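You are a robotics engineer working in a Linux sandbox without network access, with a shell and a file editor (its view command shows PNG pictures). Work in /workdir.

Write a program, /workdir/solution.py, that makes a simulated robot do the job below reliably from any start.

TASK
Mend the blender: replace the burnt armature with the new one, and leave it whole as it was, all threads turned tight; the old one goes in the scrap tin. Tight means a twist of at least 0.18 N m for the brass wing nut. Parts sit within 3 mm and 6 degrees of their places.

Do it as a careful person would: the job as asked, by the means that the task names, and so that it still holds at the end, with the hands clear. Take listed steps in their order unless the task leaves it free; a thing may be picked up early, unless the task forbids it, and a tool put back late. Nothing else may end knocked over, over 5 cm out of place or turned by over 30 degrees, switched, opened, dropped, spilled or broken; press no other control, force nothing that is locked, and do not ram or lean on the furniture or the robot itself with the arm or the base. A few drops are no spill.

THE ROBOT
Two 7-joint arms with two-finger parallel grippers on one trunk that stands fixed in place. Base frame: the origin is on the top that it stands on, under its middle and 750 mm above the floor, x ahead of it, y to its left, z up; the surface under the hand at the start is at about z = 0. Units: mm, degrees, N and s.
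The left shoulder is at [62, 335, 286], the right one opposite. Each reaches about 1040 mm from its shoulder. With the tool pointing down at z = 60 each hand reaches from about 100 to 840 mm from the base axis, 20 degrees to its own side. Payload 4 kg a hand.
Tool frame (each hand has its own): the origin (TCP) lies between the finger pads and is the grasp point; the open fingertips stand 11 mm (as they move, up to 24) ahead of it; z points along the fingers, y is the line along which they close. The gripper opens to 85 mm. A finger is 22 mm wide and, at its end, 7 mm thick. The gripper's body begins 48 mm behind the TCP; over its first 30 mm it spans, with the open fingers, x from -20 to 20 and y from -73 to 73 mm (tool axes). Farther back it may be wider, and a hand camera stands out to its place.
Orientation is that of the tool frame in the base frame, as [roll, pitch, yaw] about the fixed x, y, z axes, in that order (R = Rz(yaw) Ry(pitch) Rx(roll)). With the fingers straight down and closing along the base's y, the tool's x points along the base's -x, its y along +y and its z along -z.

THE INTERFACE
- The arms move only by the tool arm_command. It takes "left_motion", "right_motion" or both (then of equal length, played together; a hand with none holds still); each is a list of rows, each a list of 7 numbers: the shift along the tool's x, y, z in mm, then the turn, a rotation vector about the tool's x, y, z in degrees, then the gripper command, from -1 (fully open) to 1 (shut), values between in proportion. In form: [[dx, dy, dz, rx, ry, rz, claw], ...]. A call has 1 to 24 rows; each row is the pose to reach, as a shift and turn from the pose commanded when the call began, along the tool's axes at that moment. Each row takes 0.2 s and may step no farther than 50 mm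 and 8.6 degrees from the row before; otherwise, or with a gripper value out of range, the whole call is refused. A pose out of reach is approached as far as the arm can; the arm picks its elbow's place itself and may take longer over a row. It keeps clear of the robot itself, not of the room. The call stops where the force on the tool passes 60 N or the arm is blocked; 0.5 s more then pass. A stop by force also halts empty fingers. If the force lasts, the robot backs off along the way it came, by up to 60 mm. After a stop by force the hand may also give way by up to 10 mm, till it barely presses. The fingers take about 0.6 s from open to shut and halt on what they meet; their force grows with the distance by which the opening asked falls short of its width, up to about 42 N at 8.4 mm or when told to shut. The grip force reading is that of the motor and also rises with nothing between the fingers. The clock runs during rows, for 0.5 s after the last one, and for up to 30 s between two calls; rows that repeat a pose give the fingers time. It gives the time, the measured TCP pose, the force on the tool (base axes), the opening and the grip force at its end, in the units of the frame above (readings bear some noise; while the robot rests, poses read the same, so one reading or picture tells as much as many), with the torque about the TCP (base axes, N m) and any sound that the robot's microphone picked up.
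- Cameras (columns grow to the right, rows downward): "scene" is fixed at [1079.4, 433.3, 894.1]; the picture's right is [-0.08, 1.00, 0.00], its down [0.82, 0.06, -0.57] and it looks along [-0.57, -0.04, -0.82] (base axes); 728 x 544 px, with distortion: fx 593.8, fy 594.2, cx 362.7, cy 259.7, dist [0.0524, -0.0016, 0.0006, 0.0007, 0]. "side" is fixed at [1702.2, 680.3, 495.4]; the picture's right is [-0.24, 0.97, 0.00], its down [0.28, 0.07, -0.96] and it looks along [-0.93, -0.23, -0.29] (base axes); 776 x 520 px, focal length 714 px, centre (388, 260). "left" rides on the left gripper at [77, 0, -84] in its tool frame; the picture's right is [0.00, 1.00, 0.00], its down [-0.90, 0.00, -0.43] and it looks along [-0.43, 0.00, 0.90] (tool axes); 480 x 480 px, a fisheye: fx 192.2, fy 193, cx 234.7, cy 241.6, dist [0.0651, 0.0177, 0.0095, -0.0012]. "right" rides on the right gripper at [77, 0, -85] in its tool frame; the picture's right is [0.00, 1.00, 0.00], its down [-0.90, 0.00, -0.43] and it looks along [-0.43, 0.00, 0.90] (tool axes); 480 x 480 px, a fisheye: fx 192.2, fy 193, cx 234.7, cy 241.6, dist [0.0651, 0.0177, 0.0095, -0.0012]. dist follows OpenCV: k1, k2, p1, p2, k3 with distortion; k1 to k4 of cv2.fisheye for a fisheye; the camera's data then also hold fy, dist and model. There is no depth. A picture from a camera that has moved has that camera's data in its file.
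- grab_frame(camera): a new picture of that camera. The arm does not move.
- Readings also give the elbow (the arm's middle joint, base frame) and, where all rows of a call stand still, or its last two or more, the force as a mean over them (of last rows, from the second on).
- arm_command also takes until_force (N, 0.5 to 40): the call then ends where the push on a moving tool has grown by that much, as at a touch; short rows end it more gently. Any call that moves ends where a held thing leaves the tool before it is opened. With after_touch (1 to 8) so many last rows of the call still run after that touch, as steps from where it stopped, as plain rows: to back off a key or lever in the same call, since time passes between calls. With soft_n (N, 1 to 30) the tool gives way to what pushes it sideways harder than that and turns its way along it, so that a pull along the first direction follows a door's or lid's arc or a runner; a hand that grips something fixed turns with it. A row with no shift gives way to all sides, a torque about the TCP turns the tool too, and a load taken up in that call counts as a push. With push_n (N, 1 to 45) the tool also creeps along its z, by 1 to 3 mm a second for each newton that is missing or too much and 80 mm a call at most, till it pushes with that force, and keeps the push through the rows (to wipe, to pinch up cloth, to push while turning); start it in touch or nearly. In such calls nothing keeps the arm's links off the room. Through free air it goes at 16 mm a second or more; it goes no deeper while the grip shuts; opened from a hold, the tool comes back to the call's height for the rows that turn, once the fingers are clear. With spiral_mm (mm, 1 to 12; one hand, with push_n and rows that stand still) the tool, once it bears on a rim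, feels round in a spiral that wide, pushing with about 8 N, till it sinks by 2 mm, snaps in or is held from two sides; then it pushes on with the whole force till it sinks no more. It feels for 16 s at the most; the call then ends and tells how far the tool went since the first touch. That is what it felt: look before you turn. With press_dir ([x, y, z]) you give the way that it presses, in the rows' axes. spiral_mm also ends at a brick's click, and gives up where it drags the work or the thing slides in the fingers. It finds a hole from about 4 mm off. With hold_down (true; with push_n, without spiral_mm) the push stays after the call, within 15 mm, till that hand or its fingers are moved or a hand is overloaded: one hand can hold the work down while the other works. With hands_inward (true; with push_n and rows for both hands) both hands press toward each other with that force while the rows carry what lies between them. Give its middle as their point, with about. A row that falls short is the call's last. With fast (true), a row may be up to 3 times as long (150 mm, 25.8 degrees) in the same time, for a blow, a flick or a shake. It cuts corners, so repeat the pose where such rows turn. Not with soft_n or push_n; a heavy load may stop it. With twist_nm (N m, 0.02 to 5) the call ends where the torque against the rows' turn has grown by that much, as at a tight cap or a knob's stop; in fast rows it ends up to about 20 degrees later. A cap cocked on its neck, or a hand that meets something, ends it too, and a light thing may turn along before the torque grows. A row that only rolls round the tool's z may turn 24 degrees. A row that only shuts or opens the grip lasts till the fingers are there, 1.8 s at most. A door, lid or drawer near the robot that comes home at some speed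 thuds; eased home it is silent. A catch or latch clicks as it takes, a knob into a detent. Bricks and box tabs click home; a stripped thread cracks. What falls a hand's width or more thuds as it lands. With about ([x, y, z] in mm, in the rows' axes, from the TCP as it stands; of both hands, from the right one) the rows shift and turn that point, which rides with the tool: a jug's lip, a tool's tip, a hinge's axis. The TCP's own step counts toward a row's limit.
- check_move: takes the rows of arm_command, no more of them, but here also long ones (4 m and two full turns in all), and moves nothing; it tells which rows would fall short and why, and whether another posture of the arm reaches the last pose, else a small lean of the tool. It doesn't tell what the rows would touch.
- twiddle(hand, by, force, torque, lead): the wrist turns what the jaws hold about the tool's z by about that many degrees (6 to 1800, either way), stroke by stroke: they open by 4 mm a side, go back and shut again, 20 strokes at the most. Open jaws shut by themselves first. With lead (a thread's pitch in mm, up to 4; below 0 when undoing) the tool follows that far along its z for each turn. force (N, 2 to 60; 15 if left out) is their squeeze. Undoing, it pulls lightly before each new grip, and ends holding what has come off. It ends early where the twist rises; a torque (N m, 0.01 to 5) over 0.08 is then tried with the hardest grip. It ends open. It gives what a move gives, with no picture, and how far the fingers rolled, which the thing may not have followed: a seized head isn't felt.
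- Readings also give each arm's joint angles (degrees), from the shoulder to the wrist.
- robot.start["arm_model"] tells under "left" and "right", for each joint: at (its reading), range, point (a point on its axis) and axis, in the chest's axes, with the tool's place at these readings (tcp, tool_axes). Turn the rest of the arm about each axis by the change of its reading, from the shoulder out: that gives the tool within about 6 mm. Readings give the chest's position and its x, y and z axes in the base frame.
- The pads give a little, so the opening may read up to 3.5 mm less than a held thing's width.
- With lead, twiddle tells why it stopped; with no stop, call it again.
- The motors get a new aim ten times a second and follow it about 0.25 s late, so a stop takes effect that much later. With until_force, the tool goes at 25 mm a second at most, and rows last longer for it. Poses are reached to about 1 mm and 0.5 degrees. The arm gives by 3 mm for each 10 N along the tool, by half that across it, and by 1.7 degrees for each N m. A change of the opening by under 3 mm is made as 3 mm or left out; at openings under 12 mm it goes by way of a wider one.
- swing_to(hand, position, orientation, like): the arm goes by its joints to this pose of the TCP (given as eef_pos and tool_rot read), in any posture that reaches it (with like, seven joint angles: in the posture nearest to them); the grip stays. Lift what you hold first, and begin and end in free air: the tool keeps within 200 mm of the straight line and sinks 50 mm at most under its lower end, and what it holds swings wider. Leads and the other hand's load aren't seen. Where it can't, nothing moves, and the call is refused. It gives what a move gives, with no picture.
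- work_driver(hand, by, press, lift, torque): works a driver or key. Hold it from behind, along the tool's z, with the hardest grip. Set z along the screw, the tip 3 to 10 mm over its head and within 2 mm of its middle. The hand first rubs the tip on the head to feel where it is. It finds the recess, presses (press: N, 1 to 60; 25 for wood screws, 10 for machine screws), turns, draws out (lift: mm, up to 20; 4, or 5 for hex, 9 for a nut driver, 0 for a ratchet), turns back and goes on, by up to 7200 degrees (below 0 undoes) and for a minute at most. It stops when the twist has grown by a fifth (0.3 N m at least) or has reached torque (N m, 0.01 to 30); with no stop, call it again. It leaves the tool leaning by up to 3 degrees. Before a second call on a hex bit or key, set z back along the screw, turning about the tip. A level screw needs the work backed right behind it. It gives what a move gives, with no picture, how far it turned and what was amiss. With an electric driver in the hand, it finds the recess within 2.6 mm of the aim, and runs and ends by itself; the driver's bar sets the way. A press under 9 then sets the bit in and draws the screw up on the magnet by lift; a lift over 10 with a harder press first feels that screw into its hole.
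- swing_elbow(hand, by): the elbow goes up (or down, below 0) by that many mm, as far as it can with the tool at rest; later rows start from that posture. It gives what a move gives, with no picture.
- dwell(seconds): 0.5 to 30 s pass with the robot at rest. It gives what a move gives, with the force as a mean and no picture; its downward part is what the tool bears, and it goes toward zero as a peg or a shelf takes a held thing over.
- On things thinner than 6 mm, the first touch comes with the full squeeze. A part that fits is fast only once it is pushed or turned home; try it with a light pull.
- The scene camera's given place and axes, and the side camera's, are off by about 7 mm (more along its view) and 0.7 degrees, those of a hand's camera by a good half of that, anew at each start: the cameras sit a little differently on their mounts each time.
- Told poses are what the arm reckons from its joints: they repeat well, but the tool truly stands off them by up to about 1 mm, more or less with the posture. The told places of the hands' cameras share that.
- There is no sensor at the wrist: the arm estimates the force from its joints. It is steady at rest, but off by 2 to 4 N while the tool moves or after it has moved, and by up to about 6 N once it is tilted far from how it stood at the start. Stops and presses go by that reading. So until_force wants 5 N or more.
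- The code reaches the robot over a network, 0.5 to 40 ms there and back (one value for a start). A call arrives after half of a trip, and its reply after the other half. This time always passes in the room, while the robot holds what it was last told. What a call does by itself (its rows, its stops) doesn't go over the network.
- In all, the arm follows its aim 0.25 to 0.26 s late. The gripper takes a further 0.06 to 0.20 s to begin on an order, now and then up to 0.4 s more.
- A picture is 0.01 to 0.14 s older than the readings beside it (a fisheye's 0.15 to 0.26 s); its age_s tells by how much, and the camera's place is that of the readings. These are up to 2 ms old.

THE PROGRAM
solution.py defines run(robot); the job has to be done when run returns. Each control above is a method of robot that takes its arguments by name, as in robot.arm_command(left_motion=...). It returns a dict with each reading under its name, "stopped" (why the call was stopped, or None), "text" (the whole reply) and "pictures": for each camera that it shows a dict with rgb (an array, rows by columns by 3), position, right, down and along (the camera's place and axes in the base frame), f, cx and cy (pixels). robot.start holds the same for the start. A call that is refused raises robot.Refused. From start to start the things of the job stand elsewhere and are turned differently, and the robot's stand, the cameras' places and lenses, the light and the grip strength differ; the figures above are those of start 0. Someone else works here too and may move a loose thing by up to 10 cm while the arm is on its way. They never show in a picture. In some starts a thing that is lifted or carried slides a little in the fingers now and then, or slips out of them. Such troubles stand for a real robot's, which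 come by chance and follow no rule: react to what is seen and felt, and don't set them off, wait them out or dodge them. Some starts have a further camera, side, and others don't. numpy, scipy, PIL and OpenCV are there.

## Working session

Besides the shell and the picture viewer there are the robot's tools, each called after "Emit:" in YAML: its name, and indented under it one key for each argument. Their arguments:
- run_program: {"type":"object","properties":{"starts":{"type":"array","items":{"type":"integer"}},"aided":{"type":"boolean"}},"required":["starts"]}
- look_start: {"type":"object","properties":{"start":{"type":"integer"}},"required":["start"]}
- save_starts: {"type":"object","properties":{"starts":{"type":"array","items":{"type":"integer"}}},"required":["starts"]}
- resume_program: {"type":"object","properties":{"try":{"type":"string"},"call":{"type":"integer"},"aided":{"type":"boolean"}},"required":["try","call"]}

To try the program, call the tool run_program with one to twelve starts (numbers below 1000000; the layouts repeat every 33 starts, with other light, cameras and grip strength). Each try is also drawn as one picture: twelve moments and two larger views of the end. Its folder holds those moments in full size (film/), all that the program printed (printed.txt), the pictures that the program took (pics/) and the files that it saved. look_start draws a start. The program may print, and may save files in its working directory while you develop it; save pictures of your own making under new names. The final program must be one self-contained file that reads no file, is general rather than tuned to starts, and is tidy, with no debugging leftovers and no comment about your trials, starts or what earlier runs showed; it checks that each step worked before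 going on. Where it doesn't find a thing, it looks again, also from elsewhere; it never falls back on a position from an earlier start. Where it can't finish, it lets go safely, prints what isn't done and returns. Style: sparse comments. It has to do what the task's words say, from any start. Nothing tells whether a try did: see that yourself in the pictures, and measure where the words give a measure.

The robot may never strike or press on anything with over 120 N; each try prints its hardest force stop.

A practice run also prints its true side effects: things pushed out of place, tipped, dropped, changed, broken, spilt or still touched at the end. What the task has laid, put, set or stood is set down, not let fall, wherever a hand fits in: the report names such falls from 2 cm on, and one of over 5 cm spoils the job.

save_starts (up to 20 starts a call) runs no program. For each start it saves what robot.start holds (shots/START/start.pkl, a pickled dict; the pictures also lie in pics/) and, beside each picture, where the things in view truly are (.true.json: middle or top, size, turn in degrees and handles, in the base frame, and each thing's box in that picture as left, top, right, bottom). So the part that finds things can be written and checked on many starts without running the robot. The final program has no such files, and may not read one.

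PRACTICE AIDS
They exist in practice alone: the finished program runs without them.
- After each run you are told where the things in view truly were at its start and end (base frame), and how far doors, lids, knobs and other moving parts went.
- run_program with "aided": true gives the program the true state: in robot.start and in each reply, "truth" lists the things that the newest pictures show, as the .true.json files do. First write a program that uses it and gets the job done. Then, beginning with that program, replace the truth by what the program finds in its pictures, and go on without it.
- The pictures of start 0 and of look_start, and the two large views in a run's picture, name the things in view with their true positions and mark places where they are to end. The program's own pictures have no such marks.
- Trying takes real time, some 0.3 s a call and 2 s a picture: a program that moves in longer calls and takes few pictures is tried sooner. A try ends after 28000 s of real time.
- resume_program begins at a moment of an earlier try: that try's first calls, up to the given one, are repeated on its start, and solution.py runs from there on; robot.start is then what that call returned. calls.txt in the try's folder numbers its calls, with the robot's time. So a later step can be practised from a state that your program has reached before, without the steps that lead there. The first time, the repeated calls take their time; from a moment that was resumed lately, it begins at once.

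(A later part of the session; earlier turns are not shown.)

```bash
cd /workdir && sed -n 1,420p solution.py
```

```text
"""Replaces the burnt armature of a blender motor, with the left arm and its hand camera."""

from collections import namedtuple
from contextlib import suppress
from itertools import islice, product

import cv2
import numpy as np
from scipy import ndimage
from scipy.optimize import least_squares
from scipy.spatial.transform import Rotation

UP = np.array([0.0, 0.0, 1.0])
UPRIGHT = np.zeros(3)
SHOULDER = np.array([60.0, 330.0, 286.0])
UPPER_ARM, FOREARM, HAND_LENGTH = 421, 315, 309.5
WRIST_NEAR, WRIST_REACH = 255, 712
PRESSING_REACH = 24.3
SURVEY_Z = 340
HOVER_Z = 200
CARRY_Z = 172
CELL = 5
MAX_LEAN = 62  # with the camera on top, the gripper's body then still clears the bench
OUTWARD = 38  # with a leaned wrist farther round to the side, the elbow swings out into unseen room
SLIDE = 17  # a part may hang this much lower in the fingers than it was gripped
LIGHT, FIRM = 2.5, 9  # by how much the opening asked falls short of a part's width
PITCH = 1.0
THREAD = 6.0
PUSH_FIT = 10
WING_LEAD = 22.5  # the fingers then lie on flats of the nut's hub and against its wings
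TIGHT_NM = 0.55  # well over the 0.18 N m asked, as the wrist's estimate is rough


class Stuck(Exception):
    """A step can't be done."""


class Slipped(Exception):
    """The held part has left the fingers."""


# Geometry

def turn(yaw):
    return Rotation.from_euler('z', yaw, degrees=True).as_matrix()


def heading(yaw):
    return turn(yaw)[:, 0]


def bearing(vector):
    return np.degrees(np.arctan2(vector[1], vector[0]))


def nearest(angle, to, period):
    return angle + period * round((to - angle) / period)


def apart(a, b):
    return np.linalg.norm((a - b)[..., :2], axis=-1)


def at_height(point, z):
    return np.array([point[0], point[1], z], float)


def leaning(toward, by):
    return np.cross(UP, heading(toward)) * by


def tool_axes(yaw, lean=UPRIGHT):
    return Rotation.from_rotvec(lean, degrees=True).as_matrix() @ turn(yaw) @ np.diag([-1.0, 1.0, -1.0])


def fingertip(opening):
    return np.sqrt(55 ** 2 - (opening / 2 - 7) ** 2) - 31


def dip(opening, axes):
    """How far the fingers' lowest corner lies under the point midway between their tips."""
    return 11 * abs(axes[2, 0]) + (opening / 2 + 7) * abs(axes[2, 1])


def in_reach(tcp, axes):
    return WRIST_NEAR < np.linalg.norm(tcp - HAND_LENGTH * axes[:, 2] - SHOULDER) < WRIST_REACH


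def grid(centre, cells, step):
    ticks = np.arange(-cells, cells + 1) * step
    return centre + np.stack([*np.meshgrid(ticks, ticks), np.zeros((len(ticks), len(ticks)))], -1)


def box(xs, ys, zs):
    return np.array([[x, y, z] for x in xs for y in ys for z in zs], float)


def slab(x, y, low, high):
    return box((-x, x), (-y, y), (low, high))


def drum(radius, low, high, x=0):
    return np.array([at_height(radius * heading(a), z) + [x, 0, 0] for a in range(0, 360, 15) for z in (low, high)])


def underside(opening):
    """Points on the fingers, the gripper's body, its camera and the wrist, in the tool frame."""
    y, z = opening / 2, fingertip(opening)
    half = np.r_[box((-11, 0, 11), (y, y + 7), (z,)),
                 box((-13, 0, 13), (y + 16,), (z - 15,)),
                 box((-18, 0, 18), (y + 28,), (z - 38,)),
                 box((-20, 0, 20), (y / 2 + 48,), (-30,)),
                 box((-20, 0, 20), np.linspace(0, 73, 6), (-48,)),
                 box((-45, 45, 62, 79, 96), (0, 16), (-72,)),
                 box((-45, 45, 65, 85, 105), (0, 25, 50), (-135,)),
                 box((-50, 0, 50), (0, 50), range(-170, -360, -35))]
    return np.r_[half, half * [1, -1, 1]]


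# Colours, from log ratios that are zero on the bench's wood: red R/G, yellow G/B, bright G

def ramp(x, none, full):
    return np.clip((x - none) / (full - none), 0, 1).astype('f4')


def wood(red, yellow, bright):
    return ramp(np.hypot(red, yellow), 0.2, 0.1)


def paper(red, yellow, bright):
    return (ramp(red + yellow, -0.15, -0.3) * ramp(bright, 0, 0.1) + 1 - wood(red, yellow, bright)) / 2


def blue(red, yellow, bright):
    return ramp(2 * red + yellow, -0.75, -1.0)


def bluish(red, yellow, bright):
    return ramp(red + yellow, -0.25, -0.7)


def grey(red, yellow, bright):
    return ramp(red + yellow, -0.1, -0.3) * (1 - blue(red, yellow, bright))


def dull(red, yellow, bright):
    return grey(red, yellow, bright) * ramp(bright, 0.3, 0.1)


def light_grey(red, yellow, bright):
    return grey(red, yellow, bright) * ramp(bright, -1, -0.4)


def black(red, yellow, bright):
    return ramp(red + yellow + bright, -0.6, -1.2) * ramp(red + yellow, -0.05, -0.2) * (1 - blue(red, yellow, bright))


def dark(red, yellow, bright):
    return ramp(bright, -0.35, -0.55)


def pale(red, yellow, bright):
    return ramp(2 * red + yellow + bright, -1.6, 0)


def glint(red, yellow, bright):
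    return ramp(red, -0.03, -0.09) * ramp(yellow, -0.28, -0.15) * ramp(bright, 0.15, 0.3)


def brass(red, yellow, bright):
    return np.minimum(ramp(yellow, 0.05, 0.3) * ramp(red, 0.35, 0.2) + glint(red, yellow, bright), 1)


def brass_on_steel(red, yellow, bright):
    return np.minimum(ramp(yellow, -0.15, 0.35) * ramp(red, 0.35, 0.2) + glint(red, yellow, bright), 1)


def scarlet(red, yellow, bright):
    return ramp(red, 0.2, 0.7) * ramp(yellow, 0.25, 0.05)


def copper(red, yellow, bright):
    return ramp(red + yellow, 0.2, 0.6) * ramp(yellow, -0.05, 0.1)


# The things: a look is a colour and convex pieces, drawn in order, with a margin that lacks the colour

SOLID, HOLE, EITHER = 1, 2, 3
Look = namedtuple('Look', 'colour margin symmetry pieces')
WING_NUT = [(drum(6.6, 0, 8), SOLID)] + [(box((5 * s, 13.7 * s), (-1.6, 1.6), (5, 13.2)), SOLID) for s in (-1, 1)]
PLATE = Look(bluish, 12, 180, [(slab(75, 55, 0, 8), SOLID), (slab(46, 35, 8, 84), EITHER),
                               (slab(48, 13, 84, 138), EITHER), (drum(17, 130, 165), EITHER)])
BOLT = Look(pale, 3.5, 0, [(drum(4.8, 8, 10), SOLID)])
FITTED_NUT = Look(brass_on_steel, 3.5, 180, WING_NUT + [(drum(2.8, 8, 13), HOLE)])
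TIN = Look(dull, 8, 90, [(slab(40, 40, 0, 80), EITHER), (slab(40, 40, 60, 80), SOLID)])
SHEET = np.array([[x, 193 * up - 96.5, 265 * up] for up in (0, 0.42, 1) for x in (-210, 210)])
LEAFLET = Look(paper, 25, 360, [(SHEET, EITHER), (SHEET[:4], SOLID)])
BOLTS = box((-64, 64), (-44, 44), (0,))
STUD_X = 34
STATOR_TOP, STUD_TOP, SHAFT_TOP = 84, 137, 158
TIN_FLOOR = 4

# seat: height of the part's foot on the motor; grip: height of the TCP over that foot
Kind = namedtuple('Kind', 'seat grip width opening radius height look tilt lean', defaults=(0, 0))
COUPLER = Kind(143, 26.5, 32.8, 48, 17, 24, Look(black, 4, 0, [(drum(15.8, 0, 19.2), SOLID)]))
SLINGER = Kind(132.7, 25.5, 26.3, 42, 14, 10, Look(scarlet, 4, 0, [
    (drum(14, 0, 9.5), SOLID), (drum(5, 10, 10), EITHER)]))
NUT = Kind(124, 26.5, 12.9, 22, 14, 15, Look(brass, 4, 180, WING_NUT + [(drum(3, 8, 8), EITHER)]))
BRACKET = Kind(84, 56, 26, 42, 45, 49, Look(light_grey, 3.5, 180, [
    (slab(43, 13, 39, 40), SOLID), (drum(3.3, 40, 40, STUD_X), HOLE), (drum(3.3, 40, 40, -STUD_X), HOLE),
    (drum(12, 40, 49), EITHER), (drum(12, 49, 49), SOLID), (drum(4.3, 49, 49), HOLE)]))
FAN = Kind(96, 34, 16.8, 34, 24, 19, Look(light_grey, 4, 0, [(drum(23.5, 0, 2), SOLID), (drum(8.5, 0, 19), EITHER)]))
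ARMATURE = Kind(22, 123, 8, 30, 21, 136, Look(copper, 4, 0, [
    (drum(21, 20, 56), EITHER), (drum(17.5, 62, 68), SOLID), (drum(13, 74, 74), EITHER),
    (drum(6, 75, 76), HOLE), (drum(4, 76, 136), EITHER)]))
PLATE_TOP, BLOCK_FLOOR, BLOCK_TOP = 8, 10, 24


def rests_of(colour, pieces, tilts, lean, handle, depth, width, rolls=(0,), aside=0):
    """The ways in which a part lies when tilted about y, each as a kind of its own.

    The fingers close along y, at the height handle of the part's axis or aside of it, and reach past by depth;
    they have to take it with that lean to turn it upright.
    """
    kinds = []
    for tilt, roll in [(tilt, roll) for tilt in tilts for roll in rolls if abs(tilt) == 90 or not roll]:
        axes = Rotation.from_euler('zy', [90 + roll, tilt], degrees=True).as_matrix()
        points = np.concatenate([piece for piece, _ in pieces]) @ axes.T
        foot = -at_height(axes @ [aside, 0, handle], points[:, 2].min())
        look = Look(colour, 3.5, 360, [(piece @ axes.T + foot, role) for piece, role in pieces])
        grip = foot[2] + handle * axes[2, 2] - depth + fingertip(width)
        radius = np.ptp(points[:, 1]) / 2
        kinds.append(Kind(None, grip, width, width + 16, radius, np.ptp(points[:, 2]), look, tilt, lean))
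    return kinds


LOOSE_NUT = [(drum(6.6, 0, 8), SOLID)] + [
    (np.array([[s * x, y, z] for x, z in ((4.5, 7), (12.5, 4.3), (14.7, 13), (6.7, 15.5)) for y in (-1.6, 1.6)]), SOLID)
    for s in (-1, 1)]
LOOSE_COUPLER = [(drum(16, 0, 18), SOLID)] + [
    (box((8, 15.5), (-1.5, 1.5), (18, 24)) @ turn(yaw), SOLID) for yaw in range(0, 360, 60)]
LOOSE_BRACKET = [(slab(43, 13, 36, 40), SOLID), (drum(11.5, 33, 49), SOLID)] + [
    (drum(6.5, 0, 36, x), SOLID) for x in (-STUD_X, STUD_X)]
COUPLER_RESTS = rests_of(black, LOOSE_COUPLER, (0, -90, -180), -30, 10, 6, 32.6, rolls=(-20, 0, 20))
SLINGER_RESTS = rests_of(scarlet, [(drum(14, 0, 10), SOLID)], (0, -90), -30, 5, 5, 28)
NUT_RESTS = (rests_of(brass, LOOSE_NUT, (0, -90, -180), 0, 10, 6, 28, rolls=(-20, 0, 20))
             + rests_of(brass, LOOSE_NUT, (-128,), -38, -1, 11, 28))
BRACKET_RESTS = (rests_of(light_grey, LOOSE_BRACKET, (0, -80), -22, 51, 7, 24)
                 + rests_of(light_grey, LOOSE_BRACKET, (-180,), -30, 14, 7, 13, aside=STUD_X))
FAN_RESTS = rests_of(light_grey, [(drum(17, 2, 9), EITHER), (drum(23.5, 0, 2), SOLID), (drum(8.4, 0, 19), SOLID)],
                     (0, -139, -180), -30, 1, 8, 47)

Sighting = namedtuple('Sighting', 'score place yaw')


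def best(sightings):
    return max(sightings, key=lambda one: one.score)


class Part:
    def __init__(self, name, kind, rests=(), offset=0):
        self.name, self.kind, self.rests, self.offset = name, kind, rests, offset
        self.rest = kind  # the way it stands or lies
        self.place = None
        self.yaw = 0.0
        self.lift = 0.0  # how far a nut has come up its thread
        self.loose = False  # it has been off the motor

    def note(self, sighting):
        self.place = sighting.place
        if self.rest.look.symmetry:
            self.yaw = nearest(sighting.yaw, self.yaw, self.rest.look.symmetry)

    def outline(self, yaw):
        points = np.concatenate([piece for piece, _ in self.rest.look.pieces]) @ turn(yaw).T * [1.1, 1.1, 0]
        return np.r_[points, points + self.rest.height * UP]


class Finder:
    def match(self, look, place, yaws, reach, step):
        """Where within reach of the place, and at which of the yaws, the outline fits best."""
        slack = round(reach / step)
        hits, in_sight = self.evidence(look, place, yaws, slack, step)
        scores = np.sum(hits / np.maximum(in_sight, 0.4), 0) - 1
        k, row, column = np.unravel_index(scores.argmax(), scores.shape)
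        return Sighting(float(scores.max()), place + np.array([column - slack, row - slack, 0]) * step, yaws[k])

    def locate(self, look, place, reach, step):
        rough = self.match(look, place, range(0, look.symmetry or 1, 10), reach, 3 * step)
        yaws = rough.yaw + (np.arange(-8, 8.1, min(2 * step, 2)) if look.symmetry else np.zeros(1))
        return self.match(look, rough.place, yaws, 8 * step, step)

    def search(self, looks, centre, reach, step):
        """Likely places over a wide area, best first."""
        found, distinct = [], []
        for look, tile in product(looks, grid(centre, round(reach / 80), 80).reshape(-1, 3)):
            rough = self.match(look, tile, range(0, look.symmetry or 1, 15), 42, 2 * step)
            if rough.score > 0.15:
                found.append(self.match(look, rough.place, rough.yaw + np.array([-5, 0, 5]), 6 * step, step))
        for one in sorted(found, key=lambda one: -one.score):
            if one.score > 0.25 and all(apart(one.place, other.place) > 20 for other in distinct):
                distinct.append(one)
        return distinct


class View(Finder):
    """A picture with its camera; mount corrects the camera's given place and axes."""

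    def __init__(self, picture, mount=(0,) * 6):
        self.picture, self.mount = picture, np.array(mount, float)
        light = np.log(picture['rgb'].astype('f4') + 6)
        some = cv2.resize(light, None, fx=0.25, fy=0.25, interpolation=cv2.INTER_AREA).reshape(-1, 3)
        some = some[some.mean(1) >= np.percentile(some.mean(1), 35)]
        warmth = some[:, 0] - some[:, 2]
        cut = np.percentile(warmth, [10, 95]).mean()
        for _ in range(5):
            cut = (np.median(warmth[warmth >= cut]) + np.median(warmth[warmth <= cut])) / 2
        bench = some[warmth >= cut]
        self.light = light - np.median(bench - bench[:, 1:2], 0) - np.median(bench[:, 1])
        self.clear = np.ones(light.shape[:2], 'f4')
        if picture.get('model') == 'fisheye':
            rows, columns = np.indices(self.clear.shape)
            self.clear[np.hypot(columns - picture['cx'], rows - picture['cy']) > len(light) / 2 - 10] = 0

    def camera(self, mount=None):
        mount = self.mount if mount is None else mount
        axes = np.c_[self.picture['right'], self.picture['down'], self.picture['along']]
        tilt = Rotation.from_rotvec(mount[3:], degrees=True).as_matrix()
        return self.picture['position'] + axes @ mount[:3], axes @ tilt

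    def pixels(self, points, mount=None):
        picture = self.picture
        eye, axes = self.camera(mount)
        rays = (points - eye) @ axes
        radius = np.hypot(rays[..., 0], rays[..., 1]) + 1e-9
        angle = np.arctan2(radius, rays[..., 2])
        bend = list(picture.get('dist', ()))
        if picture.get('model') != 'fisheye':
            angle, bend = np.tan(np.minimum(angle, 0.9)), bend[:2]
        scale = angle * np.polyval(bend[::-1] + [1], angle ** 2) / radius
        focal = [picture['f'], picture.get('fy', picture['f'])]
        return rays[..., :2] * scale[..., None] * focal + [picture['cx'], picture['cy']]

    def hide(self, points):
        cv2.fillConvexPoly(self.clear, cv2.convexHull(np.int32(self.pixels(points) * 16)), 0, shift=4)

    def sample(self, colour, points):
        """How much each point has of the colour, and whether it is in clear sight."""
        pixels = self.pixels(points).astype('f4')
        r, g, b = cv2.split(cv2.remap(self.light, pixels, None, cv2.INTER_CUBIC))
        return colour(r - g, g - b, g), cv2.remap(self.clear, pixels, None, cv2.INTER_LINEAR)

    def evidence(self, look, place, yaws, slack, step):
        """The shares of the outline and of its margin that look right, and that are in sight, by yaw and shift."""
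        eye = self.camera()[0]
        solids = [piece for piece, role in look.pieces if role == SOLID]
        middle = place + UP * np.mean([piece[:, 2].mean() for piece in solids])

        def cast(piece, yaw):
            rays = place + piece @ turn(yaw).T - eye
            return (eye + rays * (middle[2] - eye[2]) / rays[:, 2:] - middle)[:, :2] / step

        half = int(max(np.abs(cast(piece, yaw)).max() for piece in solids for yaw in yaws) + look.margin / step + 4)
        amount, clear = self.sample(look.colour, grid(middle, half + slack, step))
        shares = np.zeros((2, 2, len(yaws), 2 * slack + 1, 2 * slack + 1), 'f4')
        for k, yaw in enumerate(yaws):
            roles = np.zeros((2 * half + 1,) * 2, 'u1')
            for piece, role in look.pieces:
                cv2.fillConvexPoly(roles, cv2.convexHull(np.int32((cast(piece, yaw) + half) * 16 + 0.5)), role, shift=4)
            inside = roles == SOLID
            gap = cv2.distanceTransform(np.uint8(~inside), cv2.DIST_L2, 5) * step
            margin = ~inside & (gap <= look.margin) & (roles != EITHER)
            for z, (zone, wanted) in enumerate([(inside, amount), (margin, 1 - amount)]):
                weight = cv2.GaussianBlur(np.float32(zone / max(zone.sum(), 1)), (0, 0), 0.4 / step)
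                shares[:, z, k] = [cv2.matchTemplate(layer, weight, cv2.TM_CCORR) for layer in (wanted * clear, clear)]
        return shares


class Views(list, Finder):
    """Several views that judge together."""

    def evidence(self, *guess):
        return np.mean([view.evidence(*guess) for view in self], 0)


def motor_candidates(view):
    """Blue patches within reach that have wood all round them."""
    cells = grid(at_height(SHOULDER, 8), 170, CELL)
    radius = apart(grid(UPRIGHT, 24, CELL), UPRIGHT)
    merit = np.float32(apart(cells, SHOULDER) < WRIST_REACH)
    for colour, ring in ((blue, (radius > 30) & (radius < 85)), (wood, (radius > 95) & (radius < 120))):
        merit *= cv2.filter2D(np.prod(view.sample(colour, cells), 0), -1, ring / ring.sum())
    found = []
    for _ in range(3):
        spot = cells.reshape(-1, 3)[merit.argmax()]
        one = view.locate(PLATE, at_height(spot, 0), 60, 1.5)
        found.append(one._replace(score=one.score * np.sqrt(max(merit.max(), 0))))
        merit[apart(cells, spot) < 120] = 0
    return found


def hidden(eye, point, height, x, y):
    crossing = point + (eye - point) * (height - point[2]) / (eye[2] - point[2])
    return abs(crossing[0]) < x and abs(crossing[1]) < y


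def motor_marks(view, motor, reach, nuts=()):
    """The plate's bolts and the fitted nuts, each as (view, point on the motor, pixel)."""
    eye = (view.camera()[0] - motor.place) @ turn(motor.yaw)
    marks = []
    for point in BOLTS:
        if not hidden(eye, point + 9 * UP, 84, 49, 40):
            one = view.match(BOLT, motor.place + turn(motor.yaw) @ point, [0], reach, 0.2)
            if one.score > 0.1:
                marks.append((view, point + 9 * UP, view.pixels(one.place + 9 * UP)))
    for nut in nuts:
        point = np.array([nut.offset, 0, NUT.seat])
        if eye[2] < 320 and not hidden(eye, point + 5 * UP, 160, 26, 26):
            one = view.locate(FITTED_NUT, motor.place + turn(motor.yaw) @ point, reach, 0.25)
            if one.score > 0.25:
```

```bash
cd /workdir && sed -n 420,860p solution.py
```

```text
            if one.score > 0.25:
                marks.append((view, point + 8 * UP, view.pixels(one.place + 8 * UP)))
    return marks


def adjust(marks, motor, mount, trust):
    """Fits the motor's pose and the camera's mount to the marks; the score is the misfit in pixels."""
    def misfit(x):
        errors = [view.pixels(at_height(x, 0) + turn(x[2]) @ point, x[3:]) - pixel for view, point, pixel in marks]
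        return np.concatenate(errors + [(x[3:] - mount) * np.repeat([0.05, 0.4], 3) * trust])

    fit = least_squares(misfit, np.r_[motor.place[:2], motor.yaw, mount], loss='soft_l1', f_scale=0.5)
    spread = np.median(np.abs(fit.fun[:-6])) if len(marks) >= 5 else np.inf
    return Sighting(spread, at_height(fit.x, 0), fit.x[2]), fit.x[3:]


class Bench:
    """A map round the motor: where the wood is bare and how high the leaflet stands."""

    def __init__(self, centre, views):
        self.cells = grid(centre, 110, CELL)
        wooden = np.max([np.prod(view.sample(wood, self.cells), 0) for view in views], 0) > 0.5
        patches = ndimage.label(ndimage.binary_opening(wooden, iterations=3))[0]
        self.bare = patches == 1 + np.bincount(patches.ravel(), minlength=2)[1:].argmax()
        sides = [side for side in range(0, 360, 45) if abs(nearest(side - bearing(centre), 0, 360)) < 120]
        leaflet = best(views.match(LEAFLET, centre + 290 * heading(side), side - np.arange(70, 111, 10), 130, 10)
                       for side in sides)
        for reach in (50, 15):
            leaflet = views.match(LEAFLET, leaflet.place, leaflet.yaw + np.arange(-12, 13, 2), reach, reach / 8)
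        x, y, _ = np.moveaxis((self.cells - leaflet.place) @ turn(leaflet.yaw), -1, 0)
        self.ground = np.interp(y, (-100, 100), (0, 280)) * (abs(x) < 215) * (y < 105) * (leaflet.score > 0.55)
        self.canopy = widened(self.ground, 25)
        self.top = ndimage.binary_dilation(ndimage.binary_closing(self.bare, iterations=14), iterations=8)
        self.top &= self.ground < 30

    def read(self, layer, points):
        index = np.clip(np.int32(np.round((points - self.cells[0, 0]) / CELL)), 0, len(layer) - 1)
        return layer[index[..., 1], index[..., 0]]

    def heights(self, solids):
        heights = self.ground.copy()
        for points in solids:
            footprint = np.zeros(heights.shape, 'u1')
            outline = np.int32((points - self.cells[0, 0])[:, :2] / CELL * 16)
            cv2.fillConvexPoly(footprint, cv2.convexHull(outline), 1, shift=4)
            heights = np.maximum(heights, footprint * float(points[:, 2].max()))
        return heights

    def clearance(self, heights, tcp, axes, opening):
        points = tcp + underside(opening) @ axes.T
        below = self.read(heights, points)
        return np.min(points[:, 2] - below - 3 * (below > 1))


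def widened(heights, by):
    return ndimage.maximum_filter(heights, footprint=apart(grid(UPRIGHT, by // CELL, CELL), UPRIGHT) <= by + 1)


Aim = namedtuple('Aim', 'at yaw lean opening')


class Arm:
    """The left arm, led by poses in the base frame; the yaw runs on unwrapped, like the wrist."""

    def __init__(self, robot):
        self.robot, self.reply = robot, robot.start
        self.commanded_axes = self.axes
        self.aim = Aim(self.position, self.read('tool_rot')[2] + 180, UPRIGHT, 85)
        self.first_middle = self.aim.yaw + self.read('joint angles')[6]
        self.load = None
        self.adrift = True

    def read(self, name):
        return np.array(self.reply['left_' + name], float)

    @property
    def position(self):
        return self.read('eef_pos')

    @property
    def axes(self):
        return Rotation.from_euler('xyz', self.read('tool_rot'), degrees=True).as_matrix()

    def middle(self, place):
        """The yaw at which the wrist is in the middle of its range over that place."""
        return nearest(bearing(SHOULDER - place), self.first_middle, 360)

    @staticmethod
    def leg(start, step=25, spin=8, hold=0, **changes):
        end = start._replace(**changes)
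        swing = abs(end.yaw - start.yaw) + np.linalg.norm(end.lean - start.lean)
        count = max(1, int(np.ceil(max(np.linalg.norm(end.at - start.at) / step, swing / spin) - 1e-6)))
        return [Aim(*(a + (b - a) * k / count for a, b in zip(start[:3], end[:3])), end.opening)
                for k in range(1, count + 1)] + [end] * hold

    def go(self, until_force=None, twist_nm=None, **leg):
        return self.play([leg], until_force=until_force, twist_nm=twist_nm)

    def path(self, legs):
        aims = [self.aim]
        for leg in legs:
            aims += self.leg(aims[-1], **leg)
        return aims[1:]

    def rows(self, aims):
        inverse, rows = self.commanded_axes.T, []
        for aim in aims:
            spin = Rotation.from_matrix(inverse @ tool_axes(aim.yaw, aim.lean)).as_rotvec(degrees=True)
            if rows and np.linalg.norm(spin - rows[-1][3:6]) > 180:
                spin *= 1 - 360 / np.linalg.norm(spin)
            rows.append(np.r_[inverse @ (aim.at - self.aim.at), spin, 1 - 2 * aim.opening / 85].tolist())
        return rows

    def reaches(self, legs):
        aims = self.path([dict(leg, step=150, spin=30) for leg in legs])
        return 'fall short' not in self.robot.check_move(left_motion=self.rows(aims))['text']

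    def play(self, legs, **limits):
        """Runs the legs; False if the arm was stopped or fell short."""
        aims = self.path(legs)
        limits = {name: limit for name, limit in limits.items() if limit}
        return all(self.send(aims[i:i + 24], limits) for i in range(0, len(aims), 24))

    def send(self, aims, limits):
        start = self.aim
        self.reply = self.robot.arm_command(left_motion=self.rows(aims), **limits)
        self.aim = end = aims[-1]
        self.commanded_axes = tool_axes(end.yaw, end.lean)
        stopped = self.reply['stopped'] or ''
        short = 'out of reach' in self.reply['text']
        self.adrift = self.adrift or bool(stopped) or short
        arrived = not stopped and not (short and np.linalg.norm(self.position - end.at) > 2)
        if "row's line" in stopped:
            way = end.at - start.at
            self.aim = end._replace(at=start.at + way * (way @ (self.position - start.at)) / (way @ way + 1e-9))
        elif not arrived:
            self.commanded_axes = self.axes
            yaw = nearest(bearing(-self.axes[:, 0]), (start.yaw + end.yaw) / 2, 360)
            lean = Rotation.from_matrix(self.axes @ tool_axes(yaw).T).as_rotvec(degrees=True)
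            self.aim = Aim(self.position, yaw, lean if np.linalg.norm(lean - end.lean) > 1.5 else end.lean, end.opening)
        if self.load and (self.read('grasp_force') < 3 or self.read('opening') < 2 or 'left the tool' in stopped):
            self.load = None
            raise Slipped('a part has slipped out of the fingers')
        return arrived

    def swing(self, aim, like):
        axes = tool_axes(aim.yaw, aim.lean)
        with suppress(self.robot.Refused):
            self.reply = self.robot.swing_to(
                hand='left', position=aim.at.tolist(), like=like.tolist(),
                orientation=Rotation.from_matrix(axes).as_euler('xyz', degrees=True).tolist())
            self.aim, self.commanded_axes, self.adrift = aim, axes, False

    def settle(self):
        """After a stop the commanded pose is known only roughly; this makes it exact again."""
        if self.adrift:
            self.swing(self.aim, self.read('joint angles'))

    def bend_wrist(self):
        """Sets the hand upright by the joints; led by rows, a straight wrist may flip over."""
        aim = self.aim._replace(yaw=self.middle(self.aim.at), lean=UPRIGHT)
        self.swing(aim, np.array([-bearing(aim.at - SHOULDER), 20, 0, 90, 0, 70, 0]))

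    def raise_elbow(self):
        """Turning the wrist makes the elbow drift sideways, toward the wall or the trunk."""
        wrist = self.position - HAND_LENGTH * self.axes[:, 2]
        if abs((self.read('elbow') - SHOULDER) @ heading(bearing(wrist - SHOULDER) + 90)) > 120:
            with suppress(self.robot.Refused):
                self.reply = self.robot.swing_elbow(hand='left', by=300)
                self.adrift = True
        self.settle()

    def twist(self):
        return self.read('wrist_torque')[2]


class Repair:
    def __init__(self, robot):
        self.robot, self.arm = robot, Arm(robot)
        self.mount = np.zeros(6)
        self.motor = self.tin = self.block = self.bench = self.survey = None
        self.nuts = [Part('first wing nut', NUT, NUT_RESTS, STUD_X), Part('second wing nut', NUT, NUT_RESTS, -STUD_X)]
        self.covers = [Part('jar coupler', COUPLER, COUPLER_RESTS), Part('water slinger', SLINGER, SLINGER_RESTS),
                       *self.nuts, Part('top bracket', BRACKET, BRACKET_RESTS), Part('cooling fan', FAN, FAN_RESTS)]
        self.burnt, self.new = Part('burnt armature', ARMATURE), Part('new armature', ARMATURE)
        self.obstacles = {}
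        self.shifts = 0  # how often the motor was found out of its place
        self.offsets = []  # where along the tool's x the parts are seen as they come off the motor

    def steps(self):
        return ([('find the motor', self.find_motor, ()), ('find the tin', self.find_tin, ()),
                 ('find the new armature', self.find_spare, ())]
                + [('take off the ' + part.name, self.take_off, (part,)) for part in self.covers]
                + [('put the burnt armature in the tin', self.take_off, (self.burnt,))]
                + [('fit the ' + part.name, self.put_on, (part,)) for part in [self.new] + self.covers[::-1]])

    # Looking

    def look(self):
        arm = self.arm
        arm.settle()
        arm.go(hold=1)
        view = View(self.robot.grab_frame(camera='left')['pictures']['left'], self.mount)
        y, z = arm.read('opening') / 2, fingertip(arm.read('opening'))
        finger = (box((-12.5, 12.5), (y - 1, y + 9.5), (z + 1, z - 40)),
                  np.r_[box((-12.5, 12.5), (y, y + 13), (z - 3,)), box((-16, 16), (y, y + 22), (z - 40,))],
                  np.r_[box((-16, 16), (y, y + 26), (z - 32,)), box((-22, 22), (0, 75), (-48, -78))])
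        in_the_way = [piece * [1, side, 1] for piece in finger for side in (-1, 1)]
        if arm.load and arm.load.kind is ARMATURE:
            in_the_way.append(drum(23, 50, 110))
        for piece in in_the_way:
            view.hide(arm.position + piece @ arm.axes.T)
        return view

    def viewpoint(self, place, yaw, z):
        """The point over the place at height z, or as much higher as the things around demand."""
        if self.bench:
            heights = widened(self.heights(), 15)
            while self.bench.clearance(heights, self.above(place, z), tool_axes(yaw), self.arm.aim.opening) < 4:
                z += 5
        return self.above(place, z)

    def look_from(self, place, yaw, z):
        point = self.viewpoint(place, yaw, z)
        self.travel(point, yaw, point[2])
        return self.look()

    def look_round(self, place, z, aside=0):
        """Views from four sides, beginning with the nearest yaw; a side that is blocked is left out."""
        middle = self.arm.middle(place)
        first = nearest(self.motor.yaw, middle + 135, 90)
        yaws = np.clip(first - np.arange(4) * 90, middle - 142, middle + 142)
        sides = [(place - aside * heading(yaw), yaw, z) for yaw in (yaws if self.arm.aim.yaw > middle else yaws[::-1])]
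        return Views(self.look_from(*side) for side in sides if self.viewpoint(*side)[2] <= SURVEY_Z)

    def mask(self, views, sought):
        for view, solid in product(views, self.solids(sought, self.burnt)):
            view.hide(solid)

    def find_motor(self):
        self.rest_right_hand()
        home = self.arm.position
        pictures = self.robot.start['pictures'].values()
        for sweep in (0, 30, -30, None):
            found = [one for picture in pictures for one in motor_candidates(View(picture))]
            tried = []
            for one in sorted(found, key=lambda one: -one.score):
                if one.score > 0.03 and all(apart(one.place, other) > 60 for other in tried):
                    tried.append(one.place)
                    if self.measure_motor(one):
                        return
            if sweep is not None:
                place = SHOULDER + 520 * heading(bearing(home - SHOULDER) + sweep)
                self.travel(place, self.arm.middle(place), SURVEY_Z)
                pictures = [self.look().picture, self.robot.grab_frame(camera='scene')['pictures']['scene']]
        raise Stuck('the motor is nowhere to be seen')

    def measure_motor(self, guess):
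        """Fits the motor's pose from all sides, and the first time the hand camera's mount with it."""
        first = self.bench is None
        self.travel(guess.place, self.arm.middle(guess.place) + 90, SURVEY_Z)
        rough = self.look().locate(PLATE, guess.place, 120, 1.5)
        if rough.score < 0.5:
            return False
        self.motor = rough._replace(yaw=nearest(rough.yaw, self.arm.middle(rough.place) if first else guess.yaw, 180))
        high = self.look_round(rough.place, SURVEY_Z)
        plates = [view.locate(PLATE, rough.place, 30, 1) for view in high]
        marks = [(view, point, view.pixels(one.place + turn(nearest(one.yaw, self.motor.yaw, 180)) @ point))
                 for view, one in zip(high, plates) for point in BOLTS]
        trust = 1 if first else 100
        motor, mount = adjust(marks, self.motor, self.mount, trust)
        views = list(high)
        for reach in (7, 5, 3):
            for view in views:
                view.mount = mount
            marks = [mark for view in views for mark in motor_marks(view, motor, reach, self.nuts if first else ())]
            motor, mount = adjust(marks, motor, self.mount, trust)
            if motor.score > 0.7:
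                return False
            if len(views) == len(high):
                views += self.look_round(motor.place, self.carry_height() - 10 * first)
        self.motor, self.mount = motor, mount
        self.survey, self.bench = high, Bench(motor.place, high)
        return True

    def check_motor(self):
        """Whether the motor still stands where it was measured; if not, it is measured anew."""
        view = self.look()
        errors = [np.linalg.norm(view.pixels(self.on_motor(*point)) - pixel)
                  for _, point, pixel in motor_marks(view, self.motor, 5)]
        per_mm = view.picture['f'] / view.camera()[0][2]
        if len(errors) >= 2 and np.median(errors) < 1.5 * per_mm:
            return True
        self.shifts += 1
        if self.shifts > 5:
            raise Stuck('the motor does not stay put')
        if not any(self.measure_motor(self.motor) for _ in range(2)):
            raise Stuck('the motor has moved and is not to be seen')
        return False

    def sightings(self, sought, looks, around, step, survey=()):
        """Likely places of a thing on the bench: in the survey, then from more and more places."""
        def views():
            yield from survey
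            for side in (None, 0, 180, 90, 270):
                place = around if side is None else self.motor.place + 170 * heading(self.motor.yaw + side)
                yaw = self.arm.middle(place)
                pose = place + 60 * heading(yaw), yaw, max(self.carry_height(), 240)
                if self.viewpoint(*pose)[2] <= SURVEY_Z:
                    view = self.look_from(*pose)
                    self.mask([view], sought)
                    yield view

        tried = []
        for count, view in enumerate(views()):
            found = view.search(looks, around, 400 if survey or count else 240, step)
            found.sort(key=lambda one: -one.score - 0.25 * (apart(one.place, around) < 30))
            for one in islice((one for one in found if self.bench.read(self.bench.top, one.place)), 3):
                if all(apart(one.place, other) > 15 for other in tried):
                    tried.append(one.place)
                    yield one

    def from_plate(self, place):
        return np.max(np.abs((place - self.motor.place) @ turn(self.motor.yaw))[:2] - (75, 55))

    def find_tin(self):
        around, survey = (self.tin.place, ()) if self.tin else (self.motor.place, [self.survey])
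        self.obstacles.pop('tin', None)
        for one in self.sightings(self.burnt, [TIN], around, 2, survey):
            if one.score > 0.58 and self.from_plate(one.place) > 0:
                self.tin = one
                self.obstacles['tin'] = one.place + slab(44, 44, 0, 82) @ turn(one.yaw).T
                self.obstacles[self.burnt] = one.place + drum(70, 100, 125)
                return
        raise Stuck('the scrap tin is nowhere to be seen')

    def find_spare(self):
        first = self.obstacles.pop('block', None) is None
        around = self.motor.place + BLOCK_FLOOR * UP if first else self.block
        for one in self.sightings(self.new, [ARMATURE.look], around, 1, [self.survey] if first else ()):
            if one.score > 0.45 and self.from_plate(one.place) > 0 and apart(one.place, SHOULDER) < 820:
                yaw = self.arm.middle(one.place)
                view = self.look_from(one.place + 40 * heading(yaw), yaw, HOVER_Z)
                close = view.locate(ARMATURE.look, one.place, 15, 0.5)
                if close.score > 0.6:
                    self.block = self.new.place = close.place
                    self.new.yaw = self.motor.yaw
                    self.obstacles['block'] = at_height(self.block, 0) + drum(30, 0, BLOCK_TOP - 3)
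                    return
        raise Stuck('the new armature is not to be seen in its block')

    def find(self, part):
        """Finds where a stray part is and how it rests."""
        kind, z = part.kind, 48 + max(2 * part.kind.radius, part.kind.height)
        self.arm.go(at=self.above(self.arm.aim.at, max(self.arm.aim.at[2], HOVER_Z), self.arm.aim.lean))
        self.arm.go(opening=85)
        taken = [other.place for other in self.covers if other is not part and other.place is not None]
        for one in self.sightings(part, [rest.look for rest in part.rests], at_height(part.place, 0), 1):
            if (apart(one.place, SHOULDER) > 850 or bearing(one.place - SHOULDER) > OUTWARD + 12
                    or any(apart(one.place, other) < 15 for other in taken)):
                continue
            views = self.look_round(one.place, z, 0.3 * z)
            if not views:
                continue
            self.mask(views, part)
            floors = {0, PLATE_TOP * (self.from_plate(one.place) < 12), BLOCK_TOP * (apart(one.place, self.block) < 50)}
            guesses = list(product(part.rests, floors))
            seen = [views.locate(rest.look, at_height(one.place, floor), z / 3, 0.5) for rest, floor in guesses]
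            rest, one = guesses[np.argmax([one.score for one in seen])][0], best(seen)
            if one.score > (0.33 if kind is NUT else 0.42):
                part.rest = rest if rest.tilt else kind
                return part.note(one if rest.tilt else one._replace(yaw=one.yaw + 90))
        raise Stuck(f'the {part.name} is nowhere to be seen')

    def seen_in_hand(self, part, lead):
        """How far the held part is off along the tool's x."""
        view = self.look()
        foot = self.arm.position + part.kind.grip * self.arm.axes[:, 2]
        one = view.match(part.kind.look, foot, [self.arm.aim.yaw - lead * (part.kind is NUT)], 6, 0.2)
        return (one.place - foot) @ self.arm.axes[:, 0] if one.score > 0.4 else np.inf

    # Planning

    def on_motor(self, x, y, z):
        return self.motor.place + turn(self.motor.yaw) @ [x, y, z]

    def seat(self, part):
        return self.on_motor(part.offset, 0, part.kind.seat + part.kind.grip)

    def stroke(self):
        """The yaws between which the wrist turns a nut; at both, the fingers pass beside the shaft."""
        wanted = self.arm.middle(self.motor.place) - 90
        low = nearest(self.motor.yaw, wanted, 180)
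        low += np.clip(wanted - low, -WING_LEAD, WING_LEAD)
        return low, low + 180

    def carry_height(self):
        return max(HOVER_Z, CARRY_Z + self.arm.load.kind.grip) if self.arm.load else HOVER_Z

    def solids(self, *without):
        body = (slab(48, 42, 30, 92), slab(49, 15, 84, 140), drum(17, 140, 168))
        parts = [part for part in self.covers + [self.new] if part not in without and part.place is not None]
        return ([self.motor.place + piece @ turn(self.motor.yaw).T for piece in body]
                + [solid for key, solid in self.obstacles.items() if key not in without]
                + [part.place + part.outline(part.yaw) for part in parts])

    def heights(self, without=None, low_things=True):
        solids = self.solids(without)
        if low_things:
            solids.append(self.motor.place + slab(75, 55, 0, 13) @ turn(self.motor.yaw).T)
            if self.block is not None:
                solids.append(at_height(self.block, 0) + drum(43, 0, BLOCK_TOP))
        return self.bench.heights(solids)

    def free_spot(self, part, options):
        """A bare, roomy place near the motor, and the pose to set the part down in.

        Each option lists poses that all have to fit, as yaw and lean: to set it down, then to take it again.
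        """
        arm, cells, heights = self.arm, self.bench.cells, self.heights(part)
        free = self.bench.bare & (heights < 1)
        room = ndimage.distance_transform_edt(free) * CELL - part.rest.radius
        stretch = apart(cells, SHOULDER)
        merit = np.minimum(room, 40) - 0.1 * apart(cells, self.motor.place) - 0.2 * np.maximum(stretch - 600, 0)
        usable = (room > 8) & (stretch < 690) & (stretch > 280)
        spots = cells[usable][np.argsort(-merit[usable])][::3]
        for margin in (15, 5):
            wide = widened(heights, margin)
            for spot, poses in product(spots, options):
                yaw, lean = poses[0]
                if (abs(yaw - arm.middle(spot)) < 112
                        and self.bench.read(free, spot + part.outline(part.yaw + yaw - arm.aim.yaw)).all()
                        and self.fits(part.rest, spot, poses, wide)):
                    return spot, yaw, lean
        raise Stuck(f'there is no room on the bench for the {part.name}')

    def fits(self, rest, place, poses, heights, any_wrist=False):
        """Whether the hand can hold a part at that place in each of the poses."""
        leaned = []
        for yaw, lean in poses:
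            axes = tool_axes(yaw, lean)
```

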